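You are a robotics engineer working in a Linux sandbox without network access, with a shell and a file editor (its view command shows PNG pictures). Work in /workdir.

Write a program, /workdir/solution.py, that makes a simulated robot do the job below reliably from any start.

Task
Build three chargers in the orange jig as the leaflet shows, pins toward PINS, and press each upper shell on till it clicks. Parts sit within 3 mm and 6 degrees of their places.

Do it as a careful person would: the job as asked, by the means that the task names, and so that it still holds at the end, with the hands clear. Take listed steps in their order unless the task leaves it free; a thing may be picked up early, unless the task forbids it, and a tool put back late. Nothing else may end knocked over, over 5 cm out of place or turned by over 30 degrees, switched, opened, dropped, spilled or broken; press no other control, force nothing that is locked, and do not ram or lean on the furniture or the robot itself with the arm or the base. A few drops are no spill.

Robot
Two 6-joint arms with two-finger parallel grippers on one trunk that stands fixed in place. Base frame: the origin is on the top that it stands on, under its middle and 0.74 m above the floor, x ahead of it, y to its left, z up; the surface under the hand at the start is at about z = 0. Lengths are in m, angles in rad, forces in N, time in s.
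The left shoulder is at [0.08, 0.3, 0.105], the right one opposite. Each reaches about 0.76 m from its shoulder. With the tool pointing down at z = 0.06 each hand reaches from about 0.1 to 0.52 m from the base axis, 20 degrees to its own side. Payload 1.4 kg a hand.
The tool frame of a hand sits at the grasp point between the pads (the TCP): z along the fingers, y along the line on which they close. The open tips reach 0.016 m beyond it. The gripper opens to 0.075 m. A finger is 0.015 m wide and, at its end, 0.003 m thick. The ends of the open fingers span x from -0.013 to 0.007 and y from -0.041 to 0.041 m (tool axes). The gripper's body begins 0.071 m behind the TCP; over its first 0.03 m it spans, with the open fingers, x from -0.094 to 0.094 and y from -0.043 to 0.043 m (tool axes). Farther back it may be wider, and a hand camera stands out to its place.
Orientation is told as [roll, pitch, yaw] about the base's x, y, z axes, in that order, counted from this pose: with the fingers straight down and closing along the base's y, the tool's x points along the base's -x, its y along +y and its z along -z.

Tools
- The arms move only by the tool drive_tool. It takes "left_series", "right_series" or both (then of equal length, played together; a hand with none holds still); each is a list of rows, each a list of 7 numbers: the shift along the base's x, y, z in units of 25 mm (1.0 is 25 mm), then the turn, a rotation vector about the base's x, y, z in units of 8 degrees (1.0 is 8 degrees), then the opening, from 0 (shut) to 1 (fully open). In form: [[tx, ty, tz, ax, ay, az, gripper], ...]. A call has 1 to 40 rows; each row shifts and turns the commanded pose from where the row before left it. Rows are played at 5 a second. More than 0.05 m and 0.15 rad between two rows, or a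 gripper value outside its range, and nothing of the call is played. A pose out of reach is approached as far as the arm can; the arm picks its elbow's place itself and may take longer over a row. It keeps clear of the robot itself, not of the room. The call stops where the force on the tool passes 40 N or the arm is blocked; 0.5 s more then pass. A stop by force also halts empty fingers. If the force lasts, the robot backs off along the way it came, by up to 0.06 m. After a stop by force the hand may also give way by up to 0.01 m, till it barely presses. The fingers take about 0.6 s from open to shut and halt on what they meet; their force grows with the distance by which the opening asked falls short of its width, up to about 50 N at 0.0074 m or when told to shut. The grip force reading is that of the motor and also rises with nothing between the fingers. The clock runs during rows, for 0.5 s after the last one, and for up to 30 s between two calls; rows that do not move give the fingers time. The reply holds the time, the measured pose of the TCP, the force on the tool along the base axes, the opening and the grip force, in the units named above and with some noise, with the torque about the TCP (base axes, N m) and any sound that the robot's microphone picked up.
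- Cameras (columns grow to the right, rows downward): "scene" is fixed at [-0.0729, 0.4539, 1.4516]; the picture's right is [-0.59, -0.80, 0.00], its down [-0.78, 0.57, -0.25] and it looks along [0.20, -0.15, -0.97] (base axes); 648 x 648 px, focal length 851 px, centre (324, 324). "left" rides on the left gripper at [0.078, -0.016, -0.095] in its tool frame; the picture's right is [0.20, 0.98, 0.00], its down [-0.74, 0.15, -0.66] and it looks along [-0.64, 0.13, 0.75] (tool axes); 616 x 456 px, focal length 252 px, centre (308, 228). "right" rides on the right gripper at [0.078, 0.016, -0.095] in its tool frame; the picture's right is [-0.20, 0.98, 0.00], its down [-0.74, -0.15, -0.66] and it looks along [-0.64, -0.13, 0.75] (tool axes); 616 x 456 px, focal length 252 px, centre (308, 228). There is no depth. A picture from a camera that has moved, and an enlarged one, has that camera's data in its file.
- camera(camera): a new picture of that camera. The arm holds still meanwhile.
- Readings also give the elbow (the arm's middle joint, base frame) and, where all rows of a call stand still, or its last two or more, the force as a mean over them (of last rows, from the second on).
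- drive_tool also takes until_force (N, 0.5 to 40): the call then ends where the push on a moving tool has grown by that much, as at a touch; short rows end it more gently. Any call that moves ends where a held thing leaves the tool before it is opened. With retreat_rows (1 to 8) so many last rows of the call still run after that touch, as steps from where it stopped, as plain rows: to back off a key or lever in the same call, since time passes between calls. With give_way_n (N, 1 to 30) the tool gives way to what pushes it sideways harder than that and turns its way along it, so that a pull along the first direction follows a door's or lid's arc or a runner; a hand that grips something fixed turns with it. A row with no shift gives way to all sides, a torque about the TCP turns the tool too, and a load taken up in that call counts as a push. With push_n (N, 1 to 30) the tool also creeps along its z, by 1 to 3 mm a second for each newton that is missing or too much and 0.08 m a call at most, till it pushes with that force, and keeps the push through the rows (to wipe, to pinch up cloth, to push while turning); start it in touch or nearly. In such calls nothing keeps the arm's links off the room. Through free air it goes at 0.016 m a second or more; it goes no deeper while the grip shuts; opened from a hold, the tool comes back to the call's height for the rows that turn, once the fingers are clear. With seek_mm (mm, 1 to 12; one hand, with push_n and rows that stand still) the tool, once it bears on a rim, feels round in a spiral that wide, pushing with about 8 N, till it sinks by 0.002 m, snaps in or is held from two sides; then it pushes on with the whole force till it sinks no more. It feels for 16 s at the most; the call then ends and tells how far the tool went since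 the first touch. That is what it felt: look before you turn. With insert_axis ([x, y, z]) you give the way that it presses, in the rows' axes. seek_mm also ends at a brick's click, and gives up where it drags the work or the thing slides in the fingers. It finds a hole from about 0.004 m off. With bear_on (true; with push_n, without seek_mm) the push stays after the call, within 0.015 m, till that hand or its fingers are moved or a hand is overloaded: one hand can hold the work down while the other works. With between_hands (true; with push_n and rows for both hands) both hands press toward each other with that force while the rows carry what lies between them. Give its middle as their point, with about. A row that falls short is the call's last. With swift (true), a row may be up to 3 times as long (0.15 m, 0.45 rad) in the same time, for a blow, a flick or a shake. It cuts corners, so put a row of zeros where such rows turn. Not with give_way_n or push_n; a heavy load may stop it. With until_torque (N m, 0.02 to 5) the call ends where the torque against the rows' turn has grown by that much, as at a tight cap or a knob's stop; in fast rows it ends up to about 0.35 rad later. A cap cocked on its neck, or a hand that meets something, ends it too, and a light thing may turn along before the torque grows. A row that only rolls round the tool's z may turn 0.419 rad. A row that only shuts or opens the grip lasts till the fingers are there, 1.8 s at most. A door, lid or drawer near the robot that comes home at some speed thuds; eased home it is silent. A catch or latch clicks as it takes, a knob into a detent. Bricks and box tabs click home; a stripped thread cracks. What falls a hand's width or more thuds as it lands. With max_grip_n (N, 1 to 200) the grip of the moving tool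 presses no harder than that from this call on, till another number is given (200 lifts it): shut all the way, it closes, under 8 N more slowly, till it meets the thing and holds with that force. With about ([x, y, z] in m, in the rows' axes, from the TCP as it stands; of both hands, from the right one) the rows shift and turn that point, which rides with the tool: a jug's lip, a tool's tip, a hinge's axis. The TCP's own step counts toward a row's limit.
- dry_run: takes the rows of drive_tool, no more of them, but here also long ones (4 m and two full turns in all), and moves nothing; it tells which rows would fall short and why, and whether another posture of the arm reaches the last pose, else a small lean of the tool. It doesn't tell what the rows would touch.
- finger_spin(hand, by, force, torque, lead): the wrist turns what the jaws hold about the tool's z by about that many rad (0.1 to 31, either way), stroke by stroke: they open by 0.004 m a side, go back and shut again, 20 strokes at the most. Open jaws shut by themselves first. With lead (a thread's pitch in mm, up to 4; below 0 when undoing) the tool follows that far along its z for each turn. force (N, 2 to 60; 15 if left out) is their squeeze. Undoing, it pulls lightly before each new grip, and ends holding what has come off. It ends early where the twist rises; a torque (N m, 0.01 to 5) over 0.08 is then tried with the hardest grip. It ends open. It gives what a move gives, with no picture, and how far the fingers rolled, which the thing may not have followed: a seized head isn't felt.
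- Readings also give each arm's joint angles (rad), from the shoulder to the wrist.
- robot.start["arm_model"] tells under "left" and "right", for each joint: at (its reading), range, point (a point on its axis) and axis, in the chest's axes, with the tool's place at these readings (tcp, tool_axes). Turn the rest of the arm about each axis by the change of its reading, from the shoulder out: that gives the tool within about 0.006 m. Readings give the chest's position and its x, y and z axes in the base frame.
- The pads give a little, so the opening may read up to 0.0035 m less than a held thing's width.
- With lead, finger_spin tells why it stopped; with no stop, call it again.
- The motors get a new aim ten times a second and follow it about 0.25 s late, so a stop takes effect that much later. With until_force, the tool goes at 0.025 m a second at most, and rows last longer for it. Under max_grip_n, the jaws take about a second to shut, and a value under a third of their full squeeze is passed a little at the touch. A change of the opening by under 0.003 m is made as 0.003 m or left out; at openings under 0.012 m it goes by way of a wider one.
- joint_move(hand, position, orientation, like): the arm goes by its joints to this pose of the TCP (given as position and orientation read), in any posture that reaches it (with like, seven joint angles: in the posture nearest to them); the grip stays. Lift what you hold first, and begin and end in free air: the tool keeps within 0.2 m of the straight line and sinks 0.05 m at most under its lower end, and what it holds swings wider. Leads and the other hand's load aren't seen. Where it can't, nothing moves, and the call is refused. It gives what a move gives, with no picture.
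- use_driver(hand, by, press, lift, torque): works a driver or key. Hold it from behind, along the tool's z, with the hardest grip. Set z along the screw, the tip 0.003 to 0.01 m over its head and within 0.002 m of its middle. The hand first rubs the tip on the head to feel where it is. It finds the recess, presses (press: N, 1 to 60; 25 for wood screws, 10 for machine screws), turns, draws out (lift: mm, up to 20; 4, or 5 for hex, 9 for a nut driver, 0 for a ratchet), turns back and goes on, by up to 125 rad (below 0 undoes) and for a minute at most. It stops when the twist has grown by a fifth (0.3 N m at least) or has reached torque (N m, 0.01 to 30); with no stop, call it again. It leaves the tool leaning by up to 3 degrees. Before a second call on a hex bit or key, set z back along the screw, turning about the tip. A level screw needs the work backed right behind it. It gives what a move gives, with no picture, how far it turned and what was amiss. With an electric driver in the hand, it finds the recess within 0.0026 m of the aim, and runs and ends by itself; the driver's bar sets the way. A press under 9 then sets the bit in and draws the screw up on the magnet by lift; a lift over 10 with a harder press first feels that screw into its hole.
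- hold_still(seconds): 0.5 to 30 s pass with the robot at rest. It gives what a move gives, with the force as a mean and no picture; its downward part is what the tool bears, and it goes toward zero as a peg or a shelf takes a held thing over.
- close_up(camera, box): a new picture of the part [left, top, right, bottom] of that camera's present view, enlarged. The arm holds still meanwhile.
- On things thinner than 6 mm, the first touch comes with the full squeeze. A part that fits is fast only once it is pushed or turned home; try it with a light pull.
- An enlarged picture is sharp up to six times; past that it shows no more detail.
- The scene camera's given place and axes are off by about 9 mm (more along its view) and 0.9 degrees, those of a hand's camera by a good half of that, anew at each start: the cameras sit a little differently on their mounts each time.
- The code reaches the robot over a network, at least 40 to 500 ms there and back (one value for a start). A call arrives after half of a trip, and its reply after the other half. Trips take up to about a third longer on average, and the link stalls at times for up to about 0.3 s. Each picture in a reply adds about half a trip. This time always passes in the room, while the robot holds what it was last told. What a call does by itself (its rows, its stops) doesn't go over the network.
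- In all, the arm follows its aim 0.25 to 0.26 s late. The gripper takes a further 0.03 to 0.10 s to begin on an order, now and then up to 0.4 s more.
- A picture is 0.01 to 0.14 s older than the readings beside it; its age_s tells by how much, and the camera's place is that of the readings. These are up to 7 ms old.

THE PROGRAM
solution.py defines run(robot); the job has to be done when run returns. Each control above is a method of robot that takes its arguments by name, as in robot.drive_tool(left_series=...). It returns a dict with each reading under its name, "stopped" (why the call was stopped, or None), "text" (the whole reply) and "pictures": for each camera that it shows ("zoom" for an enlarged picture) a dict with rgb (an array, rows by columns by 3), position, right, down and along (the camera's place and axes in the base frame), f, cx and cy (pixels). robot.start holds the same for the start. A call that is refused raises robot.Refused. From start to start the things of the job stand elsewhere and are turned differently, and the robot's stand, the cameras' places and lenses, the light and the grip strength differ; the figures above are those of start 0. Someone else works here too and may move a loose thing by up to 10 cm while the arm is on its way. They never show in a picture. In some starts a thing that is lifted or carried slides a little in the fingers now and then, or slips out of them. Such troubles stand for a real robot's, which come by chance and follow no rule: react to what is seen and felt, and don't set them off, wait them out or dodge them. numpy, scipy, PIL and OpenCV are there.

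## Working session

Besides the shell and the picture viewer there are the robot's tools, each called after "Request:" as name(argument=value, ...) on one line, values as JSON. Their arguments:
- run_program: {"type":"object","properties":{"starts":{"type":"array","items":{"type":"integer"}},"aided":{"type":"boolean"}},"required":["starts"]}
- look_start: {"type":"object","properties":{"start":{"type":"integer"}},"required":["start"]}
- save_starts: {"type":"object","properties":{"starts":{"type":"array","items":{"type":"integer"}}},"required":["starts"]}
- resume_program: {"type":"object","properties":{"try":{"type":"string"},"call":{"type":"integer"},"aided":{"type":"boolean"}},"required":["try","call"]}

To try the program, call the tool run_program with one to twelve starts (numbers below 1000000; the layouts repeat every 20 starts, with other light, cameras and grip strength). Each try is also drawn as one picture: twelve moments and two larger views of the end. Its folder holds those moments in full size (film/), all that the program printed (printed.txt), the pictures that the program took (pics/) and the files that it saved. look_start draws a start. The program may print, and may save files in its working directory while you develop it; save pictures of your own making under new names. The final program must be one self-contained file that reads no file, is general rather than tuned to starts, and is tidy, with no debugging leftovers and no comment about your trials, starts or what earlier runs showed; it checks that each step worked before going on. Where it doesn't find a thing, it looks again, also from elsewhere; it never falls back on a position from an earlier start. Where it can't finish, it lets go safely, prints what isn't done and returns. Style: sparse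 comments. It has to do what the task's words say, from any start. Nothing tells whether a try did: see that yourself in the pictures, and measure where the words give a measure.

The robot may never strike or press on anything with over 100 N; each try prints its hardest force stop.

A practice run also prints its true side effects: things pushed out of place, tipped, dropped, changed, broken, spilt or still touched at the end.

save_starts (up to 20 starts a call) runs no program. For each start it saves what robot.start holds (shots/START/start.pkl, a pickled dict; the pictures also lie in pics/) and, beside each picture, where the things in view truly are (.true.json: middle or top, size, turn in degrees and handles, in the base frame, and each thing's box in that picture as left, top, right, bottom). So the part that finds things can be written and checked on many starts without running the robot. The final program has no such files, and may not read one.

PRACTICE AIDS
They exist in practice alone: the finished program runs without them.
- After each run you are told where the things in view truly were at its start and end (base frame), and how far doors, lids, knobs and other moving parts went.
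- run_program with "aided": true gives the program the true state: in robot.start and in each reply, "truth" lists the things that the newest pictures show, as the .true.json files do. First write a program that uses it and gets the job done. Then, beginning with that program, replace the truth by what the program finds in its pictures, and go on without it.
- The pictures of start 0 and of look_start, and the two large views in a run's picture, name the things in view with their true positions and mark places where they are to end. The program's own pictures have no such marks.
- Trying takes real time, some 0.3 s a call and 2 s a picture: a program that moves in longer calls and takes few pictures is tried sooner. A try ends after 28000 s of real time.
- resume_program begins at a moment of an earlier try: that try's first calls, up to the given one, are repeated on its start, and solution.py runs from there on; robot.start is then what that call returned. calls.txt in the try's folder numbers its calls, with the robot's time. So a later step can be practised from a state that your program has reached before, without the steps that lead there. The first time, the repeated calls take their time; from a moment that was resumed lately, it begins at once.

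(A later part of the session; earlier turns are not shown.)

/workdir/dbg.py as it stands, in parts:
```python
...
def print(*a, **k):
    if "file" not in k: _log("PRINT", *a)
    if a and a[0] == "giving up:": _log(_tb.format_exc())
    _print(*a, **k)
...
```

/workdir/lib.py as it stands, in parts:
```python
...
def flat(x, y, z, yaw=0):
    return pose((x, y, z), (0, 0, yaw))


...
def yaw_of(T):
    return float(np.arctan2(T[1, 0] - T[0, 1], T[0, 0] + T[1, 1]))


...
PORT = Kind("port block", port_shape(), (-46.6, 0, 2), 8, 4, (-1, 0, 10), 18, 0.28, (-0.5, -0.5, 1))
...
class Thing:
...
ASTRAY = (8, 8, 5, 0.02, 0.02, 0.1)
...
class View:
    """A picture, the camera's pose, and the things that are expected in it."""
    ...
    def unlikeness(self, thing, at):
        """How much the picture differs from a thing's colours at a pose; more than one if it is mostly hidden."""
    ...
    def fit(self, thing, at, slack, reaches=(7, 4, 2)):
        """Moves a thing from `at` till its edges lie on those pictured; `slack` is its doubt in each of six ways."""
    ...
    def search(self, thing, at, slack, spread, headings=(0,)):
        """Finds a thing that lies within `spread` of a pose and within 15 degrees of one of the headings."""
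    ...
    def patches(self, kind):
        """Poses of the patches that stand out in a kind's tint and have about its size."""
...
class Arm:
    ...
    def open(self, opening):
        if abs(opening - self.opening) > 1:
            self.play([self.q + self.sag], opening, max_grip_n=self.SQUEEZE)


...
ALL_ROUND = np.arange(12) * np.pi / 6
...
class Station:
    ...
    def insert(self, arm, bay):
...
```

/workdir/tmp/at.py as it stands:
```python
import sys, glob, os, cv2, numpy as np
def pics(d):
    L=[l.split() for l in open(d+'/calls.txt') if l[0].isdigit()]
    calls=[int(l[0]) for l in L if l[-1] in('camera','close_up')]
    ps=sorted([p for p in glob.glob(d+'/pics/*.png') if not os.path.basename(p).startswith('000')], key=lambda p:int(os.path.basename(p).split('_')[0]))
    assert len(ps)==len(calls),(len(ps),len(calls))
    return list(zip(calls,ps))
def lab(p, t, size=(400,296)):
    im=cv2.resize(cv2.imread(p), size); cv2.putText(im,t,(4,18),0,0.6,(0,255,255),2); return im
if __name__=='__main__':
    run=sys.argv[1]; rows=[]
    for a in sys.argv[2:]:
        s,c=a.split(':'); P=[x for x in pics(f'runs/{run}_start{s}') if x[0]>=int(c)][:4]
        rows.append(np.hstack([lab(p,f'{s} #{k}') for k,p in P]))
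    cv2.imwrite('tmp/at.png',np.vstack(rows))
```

View /workdir/tmp/at1.png

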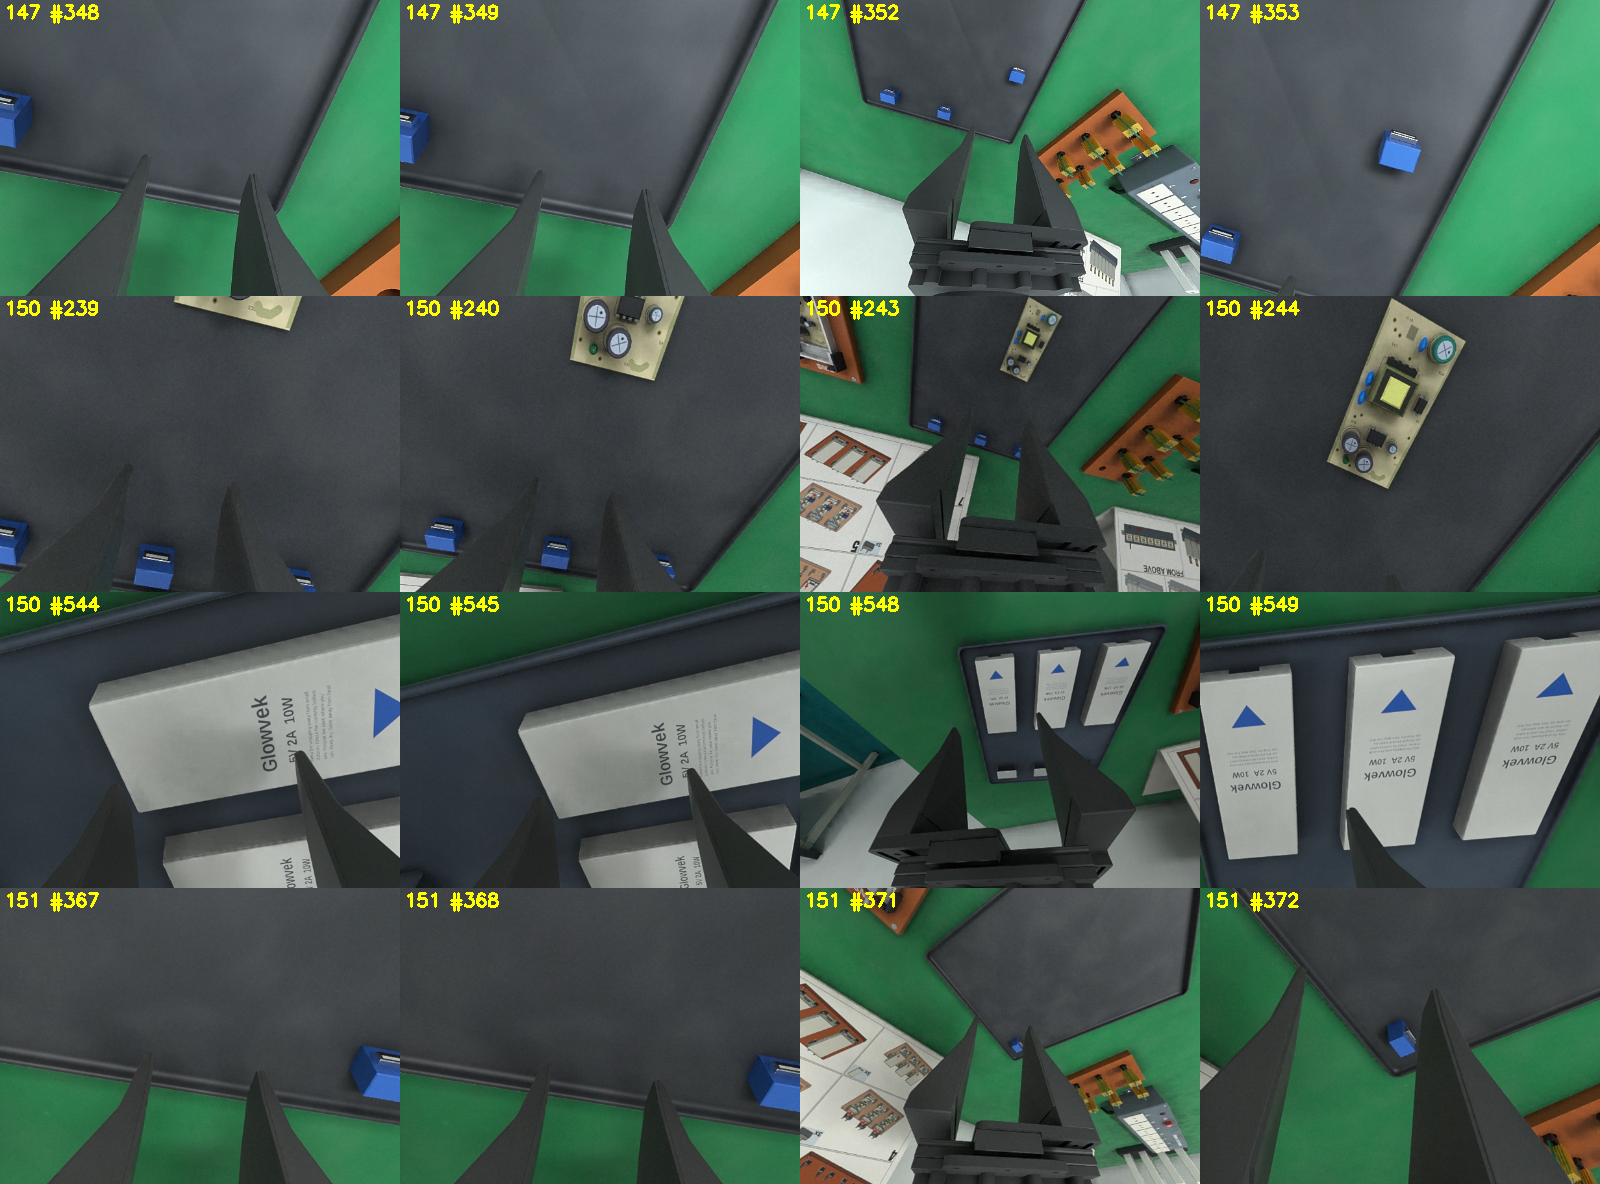

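View /workdir/tmp/at.png

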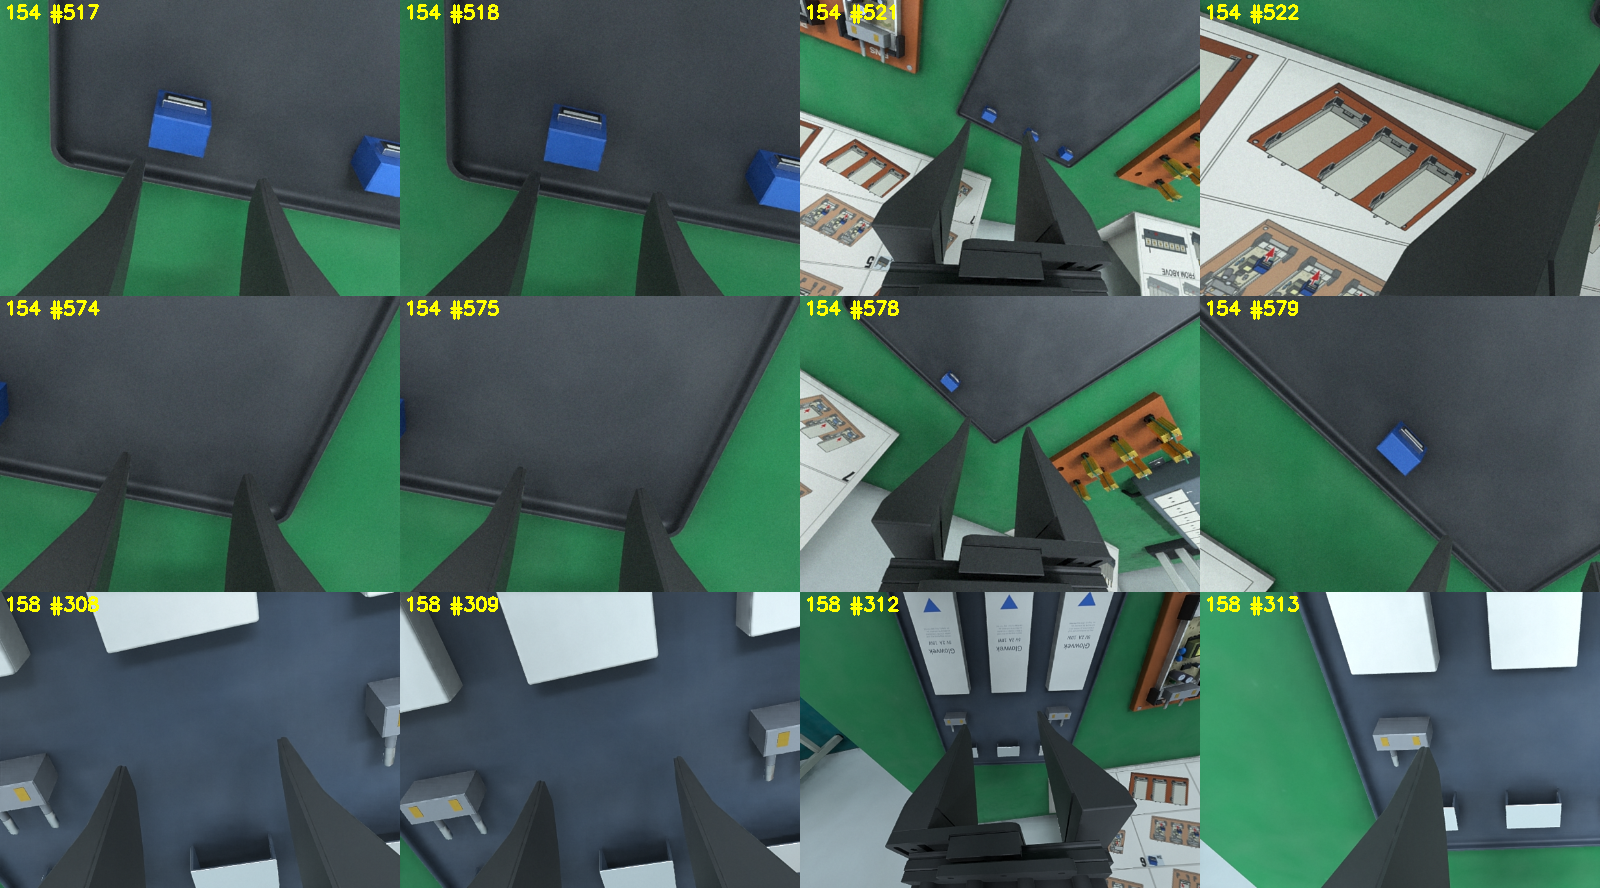

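```bash
cd /workdir && cat > tmp/p154.py <<'E'
import sys, json, cv2, numpy as np
sys.path.insert(0,'.'); sys.path.insert(0,'tmp')
from lib import *
from at import pics
P=dict(pics('runs/037_start154'))
def load(p):
    j=json.load(open(p[:-4]+'.json')); j['rgb']=cv2.imread(p)[...,::-1]; return j
ks=sorted(P); i=ks.index(517)
print(ks[i-8:i+10])
for k in ks[i-1:i+8]:
    raw=load(P[k])
    try: v=View(raw)
    except Exception as e: print(raw.keys()); raise
    print(k, np.round(v.camera[:3,3]))
    for at in v.patches(PORT):
        part=Thing(PORT.shape,at,PORT)
        f=v.search(part,at,ASTRAY,10,ALL_ROUND)
        g=v.fit(part,f.at@flat(0,0,0,np.pi),ASTRAY)
        print('   ',np.round(f.at[:3,3],1),round(yaw_of(f.at),2),round(f.share,2),f.count,round(v.unlikeness(part,f.at),2),'| rev',round(g.share,2),round(v.unlikeness(part,g.at),2))
E
python tmp/p154.py; sed -n 505,532p runs/037_start154/calls.txt | tr '\n' ';'
```

```text
[487, 489, 493, 495, 501, 503, 509, 512, 517, 518, 521, 522, 523, 524, 527, 532, 534, 537]
512 [268. 128. 157.]
    [392.2 331.8   4.8] -1.87 0.17 44 0.3 | rev 0.18 0.34
    [389.3 328.8   7.7] -1.7 0.21 45 0.31 | rev 0.18 0.34
    [328.5 231.    9.6] 1.65 0.44 57 0.37 | rev 0.42 0.38
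    [312.2 206.8   4.4] 1.62 0.44 52 0.39 | rev 0.38 0.38
    [276.8 248.5   0.4] 2.43 0.46 69 0.38 | rev 0.37 0.4
517 [329. 371. 146.]
    [406.2 445.2  14.6] 2.98 1.0 42 0.22 | rev 1.0 0.16
    [393.6 371.   11.9] 2.97 1.0 69 0.21 | rev 1.0 0.11
    [393.6 371.   11.9] 2.97 1.0 69 0.21 | rev 1.0 0.11
518 [329. 371. 146.]
    [406.  445.1  14.8] 2.98 1.0 46 0.22 | rev 1.0 0.15
    [393.6 371.   12. ] 2.97 1.0 67 0.2 | rev 1.0 0.1
    [393.6 371.   12. ] 2.97 1.0 67 0.2 | rev 1.0 0.1
521 [276. 337. 231.]
    [435.1 508.7   2.3] 2.42 0.25 18 0.34 | rev 0.17 0.35
    [419.9 532.1   6.2] 1.21 0.28 22 0.3 | rev 0.52 0.2
    [401.1 419.9   4. ] -0.04 0.11 22 0.26 | rev 0.1 0.26
    [368.5 344.4   3.4] -1.74 0.28 27 0.26 | rev 0.18 0.28
    [409.7 449.4  11.8] -0.2 0.54 22 0.25 | rev 0.59 0.31
    [393.9 372.8  13.9] 2.99 0.97 29 0.19 | rev 0.96 0.11
    [393.9 372.8  13.9] 2.99 0.97 29 0.19 | rev 0.96 0.11
    [424.3 527.5  12.8] -0.16 0.9 20 0.16 | rev 0.86 0.2
    [409.7 449.2  11.8] -0.2 0.54 22 0.25 | rev 0.59 0.31
    [411.  450.6   9.6] -0.41 0.51 22 0.27 | rev 0.51 0.31
    [424.9 527.6  12.3] 2.93 0.86 21 0.2 | rev 0.95 0.16
522 [276. 337. 231.]
523 [276. 337. 231.]
    [407.6 447.6  15.3] 2.97 0.6 49 0.32 | rev 0.54 0.26
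    [393.8 372.5  14.9] 2.97 1.0 31 0.2 | rev 1.0 0.11
    [407.6 447.6  15.4] 2.98 0.57 50 0.32 | rev 0.54 0.26
    [407.6 447.6  15.3] 2.97 0.6 49 0.32 | rev 0.54 0.26
    [418.8 520.8  20.3] 2.98 0.96 50 0.2 | rev 0.98 0.15
    [393.8 372.6  14.9] 2.97 1.0 31 0.2 | rev 1.0 0.11
    [418.9 520.7  20.3] 2.98 0.96 50 0.2 | rev 0.98 0.15
524 [276. 337. 231.]
    [423.4 337.7   1.4] 1.32 0.4 26 0.2 | rev 0.3 0.22
527 [312. 369. 148.]
    [406.1 444.5  15. ] -0.17 1.0 48 0.18 | rev 1.0 0.25
    [393.2 370.3  12.6] 2.97 0.99 65 0.19 | rev 0.99 0.1
    [393.2 370.3  12.6] -0.17 0.99 65 0.1 | rev 0.99 0.19
    [393.2 370.3  12.6] -0.17 0.99 65 0.1 | rev 0.99 0.19
532 [316. 366. 123.]
    [416.2 448.8   4. ] 1.83 0.22 9 2 | rev 0.7 2
    [391.7 370.5  13.4] -0.2 0.81 71 0.22 | rev 0.79 0.32
    [391.7 370.6  13.4] 2.94 0.81 71 0.32 | rev 0.81 0.22
    [391.7 370.6  13.4] 2.94 0.81 71 0.32 | rev 0.79 0.22
    [391.7 370.6  13.4] -0.2 0.81 71 0.22 | rev 0.81 0.32
505 668.1 s drive_tool;506 669.2 s drive_tool;507 670.2 s drive_tool;508 671.2 s drive_tool;509 671.3 s close_up;510 672.6 s drive_tool;511 674.8 s drive_tool;512 675.0 s close_up;513 675.2 s dry_run;514 675.3 s dry_run;515 676.6 s drive_tool;516 681.8 s drive_tool;517 681.9 s close_up;518 682.1 s close_up;519 683.4 s drive_tool;520 686.0 s drive_tool;521 686.1 s camera;522 687.5 s close_up;523 687.8 s close_up;524 688.0 s close_up;525 689.7 s drive_tool;526 692.3 s drive_tool;527 692.4 s close_up;528 694.7 s drive_tool;529 695.7 s drive_tool;530 696.7 s drive_tool;531 698.3 s drive_tool;532 698.4 s close_up;
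```

Request:
run_program(starts=[159,160,161,162,163,164,165,166,142,144,145,172])

```text
start 159: the program ran to its end; ended at 1154 s after 746 calls; force stops 0; side effects: none; picture: runs/038_start159/film.png
truly, at the start (base frame, m): lower shell middle [0.234, 0.225, 0.009], turned -102.0 degrees; charger board middle [0.349, 0.201, 0.013], turned -102.0 degrees; pin block middle [0.344, -0.271, 0.014], turned -76.0 degrees; port block middle [0.418, 0.187, 0.014], turned -102.0 degrees; heat shield middle [0.407, -0.254, 0.013], turned -76.0 degrees; lower shell middle [0.249, 0.3, 0.009], turned -102.0 degrees; charger board middle [0.365, 0.276, 0.013], turned -102.0 degrees; pin block middle [0.363, -0.344, 0.014], turned -76.0 degrees; port block middle [0.434, 0.261, 0.014], turned -102.0 degrees; heat shield middle [0.426, -0.328, 0.013], turned -76.0 degrees; lower shell middle [0.265, 0.374, 0.009], turned -102.0 degrees; charger board middle [0.38, 0.35, 0.013], turned -102.0 degrees; pin block middle [0.382, -0.418, 0.014], turned -76.0 degrees; port block middle [0.449, 0.335, 0.014], turned -102.0 degrees; heat shield middle [0.445, -0.402, 0.013], turned -76.0 degrees; upper shell middle [0.243, -0.297, 0.013], turned -76.0 degrees
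truly, at the end (base frame, m): lower shell middle [0.305, -0.128, 0.017], turned -90.0 degrees; charger board middle [0.305, -0.127, 0.023], turned -90.0 degrees; pin block middle [0.361, 0.029, 0.024], turned -90.0 degrees; heat shield middle [0.297, 0.029, 0.026], turned -90.0 degrees; lower shell middle [0.305, -0.05, 0.017], turned -90.0 degrees; charger board middle [0.305, -0.049, 0.023], turned -90.0 degrees; pin block middle [0.361, -0.049, 0.024], turned -90.0 degrees; port block middle [0.256, -0.049, 0.024], turned -90.0 degrees; lower shell middle [0.305, 0.028, 0.017], turned -90.0 degrees; charger board middle [0.305, 0.028, 0.023], turned -90.0 degrees; pin block middle [0.361, -0.128, 0.024], turned -90.0 degrees; port block middle [0.257, 0.028, 0.024], turned -90.0 degrees; upper shell middle [0.305, 0.028, 0.031], turned -90.0 degrees; upper shell middle [0.305, -0.05, 0.031], turned -90.0 degrees; upper shell middle [0.305, -0.128, 0.031], turned -90.0 degrees; load stick middle [0.314, 0.492, 0.033], turned 90.0 degrees
charger 1: done
charger 2: done
charger 3: done

start 160: the program ran to its end; ended at 1181 s after 677 calls; force stops 0; side effects: none; picture: runs/038_start160/film.png
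truly, at the start (base frame, m): lower shell middle [0.164, 0.524, 0.009], turned -107.0 degrees; charger board middle [0.277, 0.491, 0.013], turned -107.0 degrees; pin block middle [0.378, 0.016, 0.014], turned -88.0 degrees; port block middle [0.345, 0.471, 0.014], turned -107.0 degrees; heat shield middle [0.444, 0.018, 0.013], turned -88.0 degrees; lower shell middle [0.185, 0.597, 0.009], turned -107.0 degrees; charger board middle [0.299, 0.564, 0.013], turned -107.0 degrees; pin block middle [0.381, -0.06, 0.014], turned -88.0 degrees; port block middle [0.366, 0.543, 0.014], turned -107.0 degrees; heat shield middle [0.446, -0.058, 0.013], turned -88.0 degrees; lower shell middle [0.207, 0.67, 0.009], turned -107.0 degrees; charger board middle [0.32, 0.636, 0.013], turned -107.0 degrees; pin block middle [0.383, -0.136, 0.014], turned -88.0 degrees; port block middle [0.388, 0.616, 0.014], turned -107.0 degrees; heat shield middle [0.449, -0.134, 0.013], turned -88.0 degrees; upper shell middle [0.274, 0.012, 0.013], turned -88.0 degrees
truly, at the end (base frame, m): lower shell middle [0.305, 0.172, 0.017], turned -90.0 degrees; charger board middle [0.305, 0.171, 0.023], turned -90.0 degrees; pin block middle [0.361, 0.328, 0.024], turned -90.0 degrees; port block middle [0.256, 0.171, 0.024], turned -91.0 degrees; lower shell middle [0.305, 0.25, 0.017], turned -90.0 degrees; charger board middle [0.304, 0.249, 0.023], turned -90.0 degrees; pin block middle [0.36, 0.25, 0.024], turned -90.0 degrees; port block middle [0.256, 0.25, 0.024], turned -90.0 degrees; lower shell middle [0.305, 0.328, 0.017], turned -90.0 degrees; charger board middle [0.306, 0.328, 0.023], turned -90.0 degrees; pin block middle [0.36, 0.171, 0.024], turned -90.0 degrees; port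 block middle [0.257, 0.328, 0.024], turned -90.0 degrees; upper shell middle [0.305, 0.328, 0.031], turned -90.0 degrees; upper shell middle [0.305, 0.25, 0.031], turned -90.0 degrees; upper shell middle [0.305, 0.172, 0.031], turned -90.0 degrees; black kitting tray middle [0.257, 0.576, 0.005], turned -107.0 degrees
charger 1: done
charger 2: done
charger 3: done

start 161: the program ran to its end; ended at 1491 s after 785 calls; force stops 0; side effects: none; picture: runs/038_start161/film.png
truly, at the start (base frame, m): lower shell middle [0.275, 0.479, 0.009], turned -92.0 degrees; charger board middle [0.393, 0.474, 0.013], turned -92.0 degrees; pin block middle [0.351, -0.014, 0.014], turned -113.0 degrees; port block middle [0.463, 0.471, 0.014], turned -92.0 degrees; heat shield middle [0.411, -0.039, 0.013], turned -113.0 degrees; lower shell middle [0.278, 0.555, 0.009], turned -92.0 degrees; charger board middle [0.396, 0.55, 0.013], turned -92.0 degrees; pin block middle [0.321, -0.084, 0.014], turned -113.0 degrees; port block middle [0.466, 0.547, 0.014], turned -92.0 degrees; heat shield middle [0.381, -0.109, 0.013], turned -113.0 degrees; lower shell middle [0.281, 0.631, 0.009], turned -92.0 degrees; charger board middle [0.399, 0.626, 0.013], turned -92.0 degrees; pin block middle [0.291, -0.154, 0.014], turned -113.0 degrees; port block middle [0.469, 0.623, 0.014], turned -92.0 degrees; heat shield middle [0.352, -0.179, 0.013], turned -113.0 degrees; upper shell middle [0.255, 0.027, 0.013], turned -113.0 degrees
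truly, at the end (base frame, m): lower shell middle [0.305, 0.172, 0.017], turned -90.0 degrees; charger board middle [0.304, 0.171, 0.023], turned -90.0 degrees; port block middle [0.257, 0.172, 0.024], turned -90.0 degrees; lower shell middle [0.305, 0.25, 0.017], turned -90.0 degrees; charger board middle [0.304, 0.249, 0.023], turned -90.0 degrees; port block middle [0.256, 0.249, 0.024], turned -90.0 degrees; heat shield middle [0.298, 0.249, 0.026], turned -90.0 degrees; lower shell middle [0.305, 0.328, 0.017], turned -90.0 degrees; pin block middle [0.361, 0.171, 0.024], turned -90.0 degrees; upper shell middle [0.305, 0.328, 0.031], turned -90.0 degrees; upper shell middle [0.305, 0.25, 0.031], turned -90.0 degrees; upper shell middle [0.305, 0.172, 0.031], turned -90.0 degrees; black kitting tray middle [0.353, 0.552, 0.005], turned -92.0 degrees; load stick middle [0.263, 0.792, 0.033], turned 90.0 degrees; load stick middle [0.314, 0.792, 0.033], turned 90.0 degrees; load stick middle [0.365, 0.792, 0.033], turned 90.0 degrees
the heat shield isn't where it was; trying again
charger 1: done
charger 2: done
charger 3: done

start 162: the program ran to its end; ended at 1164 s after 753 calls; force stops 0; side effects: none; picture: runs/038_start162/film.png
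truly, at the start (base frame, m): lower shell middle [0.186, 0.48, 0.009], turned -95.0 degrees; charger board middle [0.304, 0.47, 0.013], turned -95.0 degrees; pin block middle [0.292, 0.01, 0.014], turned -88.0 degrees; port block middle [0.374, 0.465, 0.014], turned -95.0 degrees; heat shield middle [0.358, 0.012, 0.013], turned -88.0 degrees; lower shell middle [0.192, 0.556, 0.009], turned -95.0 degrees; charger board middle [0.31, 0.546, 0.013], turned -95.0 degrees; pin block middle [0.295, -0.066, 0.014], turned -88.0 degrees; port block middle [0.38, 0.54, 0.014], turned -95.0 degrees; heat shield middle [0.36, -0.064, 0.013], turned -88.0 degrees; lower shell middle [0.199, 0.632, 0.009], turned -95.0 degrees; charger board middle [0.316, 0.622, 0.013], turned -95.0 degrees; pin block middle [0.297, -0.142, 0.014], turned -88.0 degrees; port block middle [0.387, 0.616, 0.014], turned -95.0 degrees; heat shield middle [0.362, -0.14, 0.013], turned -88.0 degrees; upper shell middle [0.188, 0.006, 0.013], turned -88.0 degrees
truly, at the end (base frame, m): lower shell middle [0.305, 0.172, 0.017], turned -90.0 degrees; charger board middle [0.305, 0.172, 0.023], turned -90.0 degrees; port block middle [0.257, 0.171, 0.024], turned -90.0 degrees; lower shell middle [0.305, 0.25, 0.017], turned -90.0 degrees; port block middle [0.257, 0.251, 0.024], turned -90.0 degrees; heat shield middle [0.298, 0.172, 0.026], turned -90.0 degrees; lower shell middle [0.305, 0.328, 0.017], turned -90.0 degrees; pin block middle [0.361, 0.171, 0.024], turned -90.0 degrees; port block middle [0.256, 0.329, 0.024], turned -90.0 degrees; upper shell middle [0.305, 0.328, 0.031], turned -90.0 degrees; upper shell middle [0.305, 0.25, 0.031], turned -90.0 degrees; upper shell middle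 [0.305, 0.172, 0.031], turned -90.0 degrees; black kitting tray middle [0.267, 0.55, 0.005], turned -95.0 degrees; load stick middle [0.263, 0.792, 0.033], turned 90.0 degrees; load stick middle [0.314, 0.792, 0.033], turned 90.0 degrees; grey kitting tray middle [0.265, -0.067, 0.005], turned -88.0 degrees
charger 1: done
charger 2: done
charger 3: done

start 163: the program ran to its end; ended at 1024 s after 681 calls; force stops 0; side effects: none; picture: runs/038_start163/film.png
truly, at the start (base frame, m): lower shell middle [0.245, 0.472, 0.009], turned -103.0 degrees; charger board middle [0.36, 0.445, 0.013], turned -103.0 degrees; pin block middle [0.278, 0.033, 0.014], turned -71.0 degrees; port block middle [0.429, 0.429, 0.014], turned -103.0 degrees; heat shield middle [0.34, 0.054, 0.013], turned -71.0 degrees; lower shell middle [0.262, 0.546, 0.009], turned -103.0 degrees; charger board middle [0.377, 0.519, 0.013], turned -103.0 degrees; pin block middle [0.302, -0.039, 0.014], turned -71.0 degrees; port block middle [0.446, 0.503, 0.014], turned -103.0 degrees; heat shield middle [0.365, -0.018, 0.013], turned -71.0 degrees; lower shell middle [0.28, 0.62, 0.009], turned -103.0 degrees; charger board middle [0.395, 0.593, 0.013], turned -103.0 degrees; pin block middle [0.327, -0.111, 0.014], turned -71.0 degrees; port block middle [0.464, 0.577, 0.014], turned -103.0 degrees; heat shield middle [0.389, -0.09, 0.013], turned -71.0 degrees; upper shell middle [0.179, 0.0, 0.013], turned -71.0 degrees
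truly, at the end (base frame, m): lower shell middle [0.305, 0.172, 0.017], turned -90.0 degrees; charger board middle [0.305, 0.172, 0.023], turned -90.0 degrees; pin block middle [0.361, 0.329, 0.024], turned -90.0 degrees; port block middle [0.257, 0.172, 0.024], turned -91.0 degrees; lower shell middle [0.305, 0.25, 0.017], turned -90.0 degrees; pin block middle [0.361, 0.25, 0.024], turned -90.0 degrees; port block middle [0.257, 0.25, 0.024], turned -90.0 degrees; lower shell middle [0.305, 0.328, 0.017], turned -90.0 degrees; pin block middle [0.361, 0.171, 0.024], turned -90.0 degrees; port block middle [0.257, 0.329, 0.024], turned -90.0 degrees; heat shield middle [0.297, 0.172, 0.026], turned -90.0 degrees; upper shell middle [0.305, 0.328, 0.031], turned -90.0 degrees; upper shell middle [0.305, 0.25, 0.031], turned -90.0 degrees; upper shell middle [0.305, 0.172, 0.031], turned -90.0 degrees; black kitting tray middle [0.335, 0.529, 0.005], turned -103.0 degrees; load stick middle [0.314, 0.792, 0.033], turned 90.0 degrees
charger 1: done
charger 2: done
charger 3: done

start 164: the program ran to its end; ended at 1100 s after 752 calls; force stops 0; side effects: none; picture: runs/038_start164/film.png
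truly, at the start (base frame, m): lower shell middle [0.262, 0.272, 0.009], turned -105.0 degrees; charger board middle [0.376, 0.242, 0.013], turned -105.0 degrees; pin block middle [0.354, -0.206, 0.014], turned -94.0 degrees; port block middle [0.444, 0.224, 0.014], turned -105.0 degrees; heat shield middle [0.42, -0.211, 0.013], turned -94.0 degrees; lower shell middle [0.281, 0.346, 0.009], turned -105.0 degrees; charger board middle [0.395, 0.315, 0.013], turned -105.0 degrees; pin block middle [0.349, -0.282, 0.014], turned -94.0 degrees; port block middle [0.464, 0.297, 0.014], turned -105.0 degrees; heat shield middle [0.414, -0.287, 0.013], turned -94.0 degrees; lower shell middle [0.301, 0.419, 0.009], turned -105.0 degrees; charger board middle [0.415, 0.389, 0.013], turned -105.0 degrees; pin block middle [0.343, -0.358, 0.014], turned -94.0 degrees; port block middle [0.483, 0.371, 0.014], turned -105.0 degrees; heat shield middle [0.408, -0.363, 0.013], turned -94.0 degrees; upper shell middle [0.25, -0.198, 0.013], turned -94.0 degrees
truly, at the end (base frame, m): lower shell middle [0.305, -0.028, 0.017], turned -90.0 degrees; pin block middle [0.361, 0.129, 0.024], turned -90.0 degrees; heat shield middle [0.297, 0.129, 0.026], turned -90.0 degrees; lower shell middle [0.305, 0.05, 0.017], turned -90.0 degrees; pin block middle [0.361, 0.05, 0.024], turned -90.0 degrees; port block middle [0.257, 0.05, 0.024], turned -90.0 degrees; lower shell middle [0.305, 0.128, 0.017], turned -90.0 degrees; charger board middle [0.305, 0.128, 0.023], turned -90.0 degrees; pin block middle [0.361, -0.028, 0.024], turned -90.0 degrees; port block middle [0.257, 0.128, 0.024], turned -90.0 degrees; upper shell middle [0.305, 0.128, 0.031], turned -90.0 degrees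; upper shell middle [0.305, 0.05, 0.031], turned -90.0 degrees; upper shell middle [0.305, -0.028, 0.031], turned -90.0 degrees; load stick middle [0.263, 0.592, 0.033], turned 90.0 degrees; load stick middle [0.314, 0.592, 0.033], turned 90.0 degrees; load stick middle [0.263, 0.649, 0.033], turned 90.0 degrees
charger 1: done
charger 2: done
charger 3: done

start 165: the program ran to its end; ended at 1131 s after 784 calls; force stops 0; side effects: none; picture: runs/038_start165/film.png
truly, at the start (base frame, m): lower shell middle [0.248, 0.189, 0.009], turned -96.0 degrees; charger board middle [0.365, 0.177, 0.013], turned -96.0 degrees; pin block middle [0.312, -0.296, 0.014], turned -86.0 degrees; port block middle [0.436, 0.17, 0.014], turned -96.0 degrees; heat shield middle [0.377, -0.291, 0.013], turned -86.0 degrees; lower shell middle [0.255, 0.264, 0.009], turned -96.0 degrees; charger board middle [0.373, 0.253, 0.013], turned -96.0 degrees; pin block middle [0.318, -0.372, 0.014], turned -86.0 degrees; port block middle [0.443, 0.246, 0.014], turned -96.0 degrees; heat shield middle [0.383, -0.367, 0.013], turned -86.0 degrees; lower shell middle [0.263, 0.34, 0.009], turned -96.0 degrees; charger board middle [0.38, 0.328, 0.013], turned -96.0 degrees; pin block middle [0.324, -0.448, 0.014], turned -86.0 degrees; port block middle [0.451, 0.321, 0.014], turned -96.0 degrees; heat shield middle [0.389, -0.443, 0.013], turned -86.0 degrees; upper shell middle [0.208, -0.304, 0.013], turned -86.0 degrees
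truly, at the end (base frame, m): lower shell middle [0.305, -0.128, 0.017], turned -90.0 degrees; pin block middle [0.362, 0.028, 0.024], turned -90.0 degrees; port block middle [0.257, -0.128, 0.024], turned -90.0 degrees; heat shield middle [0.297, 0.029, 0.026], turned -90.0 degrees; lower shell middle [0.305, -0.05, 0.017], turned -90.0 degrees; pin block middle [0.361, -0.05, 0.024], turned -90.0 degrees; port block middle [0.257, -0.05, 0.024], turned -90.0 degrees; lower shell middle [0.305, 0.028, 0.017], turned -90.0 degrees; charger board middle [0.306, 0.028, 0.023], turned -90.0 degrees; port block middle [0.258, 0.028, 0.024], turned -90.0 degrees; upper shell middle [0.208, -0.304, 0.013], turned -86.0 degrees; upper shell middle [0.305, -0.05, 0.031], turned -90.0 degrees; upper shell middle [0.305, -0.128, 0.031], turned -90.0 degrees; load stick middle [0.263, 0.492, 0.033], turned 90.0 degrees; load stick middle [0.314, 0.492, 0.033], turned 90.0 degrees; load stick middle [0.263, 0.549, 0.033], turned 90.0 degrees
giving up: not every upper shell is in its place
charger 1: not done, it lacks its upper shell, click
charger 2: done
charger 3: done

start 166: the program ran to its end; ended at 1084 s after 660 calls; force stops 0; side effects: none; picture: runs/038_start166/film.png
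truly, at the start (base frame, m): lower shell middle [0.231, 0.453, 0.009], turned -95.0 degrees; charger board middle [0.349, 0.443, 0.013], turned -95.0 degrees; pin block middle [0.308, 0.055, 0.014], turned -105.0 degrees; port block middle [0.419, 0.437, 0.014], turned -95.0 degrees; heat shield middle [0.371, 0.038, 0.013], turned -105.0 degrees; lower shell middle [0.238, 0.529, 0.009], turned -95.0 degrees; charger board middle [0.355, 0.519, 0.013], turned -95.0 degrees; pin block middle [0.288, -0.018, 0.014], turned -105.0 degrees; port block middle [0.426, 0.513, 0.014], turned -95.0 degrees; heat shield middle [0.351, -0.035, 0.013], turned -105.0 degrees; lower shell middle [0.244, 0.604, 0.009], turned -95.0 degrees; charger board middle [0.362, 0.595, 0.013], turned -95.0 degrees; pin block middle [0.268, -0.091, 0.014], turned -105.0 degrees; port block middle [0.432, 0.589, 0.014], turned -95.0 degrees; heat shield middle [0.331, -0.108, 0.013], turned -105.0 degrees; upper shell middle [0.207, 0.083, 0.013], turned -105.0 degrees
truly, at the end (base frame, m): lower shell middle [0.305, 0.172, 0.017], turned -90.0 degrees; charger board middle [0.305, 0.171, 0.023], turned -90.0 degrees; pin block middle [0.362, 0.328, 0.024], turned -91.0 degrees; port block middle [0.257, 0.171, 0.024], turned -90.0 degrees; lower shell middle [0.305, 0.25, 0.017], turned -90.0 degrees; charger board middle [0.304, 0.25, 0.023], turned -90.0 degrees; pin block middle [0.361, 0.25, 0.024], turned -90.0 degrees; port block middle [0.256, 0.25, 0.024], turned -90.0 degrees; heat shield middle [0.297, 0.25, 0.026], turned -90.0 degrees; lower shell middle [0.305, 0.328, 0.017], turned -90.0 degrees; pin block middle [0.361, 0.171, 0.024], turned -90.0 degrees; heat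 shield middle [0.298, 0.171, 0.026], turned -90.0 degrees; upper shell middle [0.305, 0.328, 0.031], turned -90.0 degrees; upper shell middle [0.305, 0.25, 0.031], turned -90.0 degrees; upper shell middle [0.305, 0.172, 0.031], turned -90.0 degrees; black kitting tray middle [0.312, 0.522, 0.005], turned -95.0 degrees
charger 1: done
charger 2: done
charger 3: done

start 142: the program ran to its end; ended at 1214 s after 813 calls; force stops 0; side effects: none; picture: runs/038_start142/film.png
truly, at the start (base frame, m): lower shell middle [0.186, 0.48, 0.009], turned -95.0 degrees; charger board middle [0.304, 0.47, 0.013], turned -95.0 degrees; pin block middle [0.292, 0.01, 0.014], turned -88.0 degrees; port block middle [0.374, 0.465, 0.014], turned -95.0 degrees; heat shield middle [0.358, 0.012, 0.013], turned -88.0 degrees; lower shell middle [0.192, 0.556, 0.009], turned -95.0 degrees; charger board middle [0.31, 0.546, 0.013], turned -95.0 degrees; pin block middle [0.295, -0.066, 0.014], turned -88.0 degrees; port block middle [0.38, 0.54, 0.014], turned -95.0 degrees; heat shield middle [0.36, -0.064, 0.013], turned -88.0 degrees; lower shell middle [0.199, 0.632, 0.009], turned -95.0 degrees; charger board middle [0.316, 0.622, 0.013], turned -95.0 degrees; pin block middle [0.297, -0.142, 0.014], turned -88.0 degrees; port block middle [0.387, 0.616, 0.014], turned -95.0 degrees; heat shield middle [0.362, -0.14, 0.013], turned -88.0 degrees; upper shell middle [0.188, 0.006, 0.013], turned -88.0 degrees
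truly, at the end (base frame, m): lower shell middle [0.305, 0.172, 0.017], turned -90.0 degrees; charger board middle [0.305, 0.171, 0.023], turned -90.0 degrees; pin block middle [0.361, 0.328, 0.024], turned -90.0 degrees; port block middle [0.257, 0.171, 0.024], turned -90.0 degrees; lower shell middle [0.305, 0.25, 0.017], turned -90.0 degrees; port block middle [0.257, 0.25, 0.024], turned -90.0 degrees; heat shield middle [0.298, 0.171, 0.026], turned -90.0 degrees; lower shell middle [0.305, 0.328, 0.017], turned -90.0 degrees; pin block middle [0.361, 0.171, 0.024], turned -90.0 degrees; port block middle [0.257, 0.328, 0.024], turned -90.0 degrees; upper shell middle [0.305, 0.328, 0.031], turned -90.0 degrees; upper shell middle [0.305, 0.25, 0.031], turned -90.0 degrees; upper shell middle [0.305, 0.172, 0.031], turned -90.0 degrees; black kitting tray middle [0.267, 0.55, 0.005], turned -95.0 degrees; load stick middle [0.263, 0.792, 0.033], turned 90.0 degrees; load stick middle [0.314, 0.792, 0.033], turned 90.0 degrees
charger 1: done
charger 2: done
charger 3: done

start 144: the program ran to its end; ended at 1372 s after 847 calls; force stops 0; side effects: none; picture: runs/038_start144/film.png
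truly, at the start (base frame, m): lower shell middle [0.262, 0.272, 0.009], turned -105.0 degrees; charger board middle [0.376, 0.242, 0.013], turned -105.0 degrees; pin block middle [0.354, -0.206, 0.014], turned -94.0 degrees; port block middle [0.444, 0.224, 0.014], turned -105.0 degrees; heat shield middle [0.42, -0.211, 0.013], turned -94.0 degrees; lower shell middle [0.281, 0.346, 0.009], turned -105.0 degrees; charger board middle [0.395, 0.315, 0.013], turned -105.0 degrees; pin block middle [0.349, -0.282, 0.014], turned -94.0 degrees; port block middle [0.464, 0.297, 0.014], turned -105.0 degrees; heat shield middle [0.414, -0.287, 0.013], turned -94.0 degrees; lower shell middle [0.301, 0.419, 0.009], turned -105.0 degrees; charger board middle [0.415, 0.389, 0.013], turned -105.0 degrees; pin block middle [0.343, -0.358, 0.014], turned -94.0 degrees; port block middle [0.483, 0.371, 0.014], turned -105.0 degrees; heat shield middle [0.408, -0.363, 0.013], turned -94.0 degrees; upper shell middle [0.25, -0.198, 0.013], turned -94.0 degrees
truly, at the end (base frame, m): lower shell middle [0.305, -0.028, 0.017], turned -90.0 degrees; pin block middle [0.361, 0.128, 0.024], turned -90.0 degrees; port block middle [0.257, -0.028, 0.024], turned -90.0 degrees; heat shield middle [0.298, 0.128, 0.026], turned -90.0 degrees; lower shell middle [0.305, 0.05, 0.017], turned -90.0 degrees; pin block middle [0.361, 0.05, 0.024], turned -91.0 degrees; port block middle [0.257, 0.051, 0.024], turned -90.0 degrees; lower shell middle [0.305, 0.128, 0.017], turned -90.0 degrees; charger board middle [0.304, 0.128, 0.023], turned -90.0 degrees; pin block middle [0.361, -0.028, 0.024], turned -90.0 degrees; port block middle [0.256, 0.128, 0.024], turned -90.0 degrees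; upper shell middle [0.305, 0.128, 0.031], turned -90.0 degrees; upper shell middle [0.305, 0.05, 0.031], turned -90.0 degrees; upper shell middle [0.305, -0.028, 0.031], turned -90.0 degrees; load stick middle [0.263, 0.592, 0.033], turned 90.0 degrees; grey kitting tray middle [0.319, -0.28, 0.005], turned -94.0 degrees
the pin block isn't where it was; trying again
charger 1: done
charger 2: done
charger 3: done

start 145: the program ran to its end; ended at 370 s after 221 calls; force stops 0; side effects: none; picture: runs/038_start145/film.png
truly, at the start (base frame, m): lower shell middle [0.248, 0.189, 0.009], turned -96.0 degrees; charger board middle [0.365, 0.177, 0.013], turned -96.0 degrees; pin block middle [0.312, -0.296, 0.014], turned -86.0 degrees; port block middle [0.436, 0.17, 0.014], turned -96.0 degrees; heat shield middle [0.377, -0.291, 0.013], turned -86.0 degrees; lower shell middle [0.255, 0.264, 0.009], turned -96.0 degrees; charger board middle [0.373, 0.253, 0.013], turned -96.0 degrees; pin block middle [0.318, -0.372, 0.014], turned -86.0 degrees; port block middle [0.443, 0.246, 0.014], turned -96.0 degrees; heat shield middle [0.383, -0.367, 0.013], turned -86.0 degrees; lower shell middle [0.263, 0.34, 0.009], turned -96.0 degrees; charger board middle [0.38, 0.328, 0.013], turned -96.0 degrees; pin block middle [0.324, -0.448, 0.014], turned -86.0 degrees; port block middle [0.451, 0.321, 0.014], turned -96.0 degrees; heat shield middle [0.389, -0.443, 0.013], turned -86.0 degrees; upper shell middle [0.208, -0.304, 0.013], turned -86.0 degrees
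truly, at the end (base frame, m): lower shell middle [0.098, 0.036, 0.005], turned -88.0 degrees; charger board middle [0.365, 0.177, 0.013], turned -96.0 degrees; pin block middle [0.312, -0.296, 0.014], turned -86.0 degrees; port block middle [0.436, 0.17, 0.014], turned -96.0 degrees; heat shield middle [0.377, -0.291, 0.013], turned -86.0 degrees; lower shell middle [0.305, -0.05, 0.017], turned -90.0 degrees; charger board middle [0.373, 0.253, 0.013], turned -96.0 degrees; pin block middle [0.318, -0.372, 0.014], turned -86.0 degrees; port block middle [0.443, 0.246, 0.014], turned -96.0 degrees; heat shield middle [0.383, -0.367, 0.013], turned -86.0 degrees; lower shell middle [0.305, 0.028, 0.017], turned -90.0 degrees; charger board middle [0.38, 0.328, 0.013], turned -96.0 degrees; pin block middle [0.324, -0.448, 0.014], turned -86.0 degrees; port block middle [0.451, 0.321, 0.014], turned -96.0 degrees; heat shield middle [0.389, -0.443, 0.013], turned -86.0 degrees; upper shell middle [0.208, -0.304, 0.013], turned -86.0 degrees
the lower shell isn't where it was; trying again
giving up: not every lower shell is in its place
charger 1: not done, it lacks its board, pin block, port block, heat shield, upper shell, click
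charger 2: not done, it lacks its board, pin block, port block, heat shield, upper shell, click
charger 3: not done, it lacks its lower shell, board, pin block, port block, heat shield, upper shell, click

start 172: the program ran to its end; ended at 1462 s after 840 calls; force stops 0; side effects: none; picture: runs/038_start172/film.png
truly, at the start (base frame, m): lower shell middle [0.301, 0.122, 0.009], turned -70.0 degrees; charger board middle [0.411, 0.163, 0.013], turned -70.0 degrees; pin block middle [0.324, -0.313, 0.014], turned -89.0 degrees; port block middle [0.478, 0.188, 0.014], turned -70.0 degrees; heat shield middle [0.389, -0.311, 0.013], turned -89.0 degrees; lower shell middle [0.274, 0.193, 0.009], turned -70.0 degrees; charger board middle [0.385, 0.234, 0.013], turned -70.0 degrees; pin block middle [0.326, -0.389, 0.014], turned -89.0 degrees; port block middle [0.451, 0.259, 0.014], turned -70.0 degrees; heat shield middle [0.391, -0.387, 0.013], turned -89.0 degrees; lower shell middle [0.248, 0.265, 0.009], turned -70.0 degrees; charger board middle [0.359, 0.306, 0.013], turned -70.0 degrees; pin block middle [0.327, -0.465, 0.014], turned -89.0 degrees; port block middle [0.425, 0.33, 0.014], turned -70.0 degrees; heat shield middle [0.393, -0.463, 0.013], turned -89.0 degrees; upper shell middle [0.22, -0.315, 0.013], turned -89.0 degrees
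truly, at the end (base frame, m): lower shell middle [0.305, -0.1, 0.017], turned -90.0 degrees; pin block middle [0.361, -0.022, 0.024], turned -90.0 degrees; lower shell middle [0.305, -0.178, 0.017], turned -90.0 degrees; port block middle [0.257, -0.099, 0.024], turned -90.0 degrees; lower shell middle [0.305, -0.022, 0.017], turned -90.0 degrees; port block middle [0.257, -0.022, 0.024], turned -90.0 degrees; upper shell middle [0.305, -0.022, 0.031], turned -90.0 degrees; upper shell middle [0.305, -0.1, 0.031], turned -90.0 degrees; upper shell middle [0.305, -0.178, 0.031], turned -90.0 degrees; load stick middle [0.263, 0.442, 0.033], turned 90.0 degrees; load stick middle [0.263, 0.499, 0.033], turned 90.0 degrees; load stick middle [0.314, 0.442, 0.033], turned 90.0 degrees; load stick middle [0.314, 0.499, 0.033], turned 90.0 degrees; grey kitting tray middle [0.296, -0.389, 0.005], turned -89.0 degrees; load holder middle [0.34, 0.47, 0.007], turned -90.0 degrees; load stick middle [0.365, 0.442, 0.033], turned 90.0 degrees
charger 1: done
charger 2: done
charger 3: done
```

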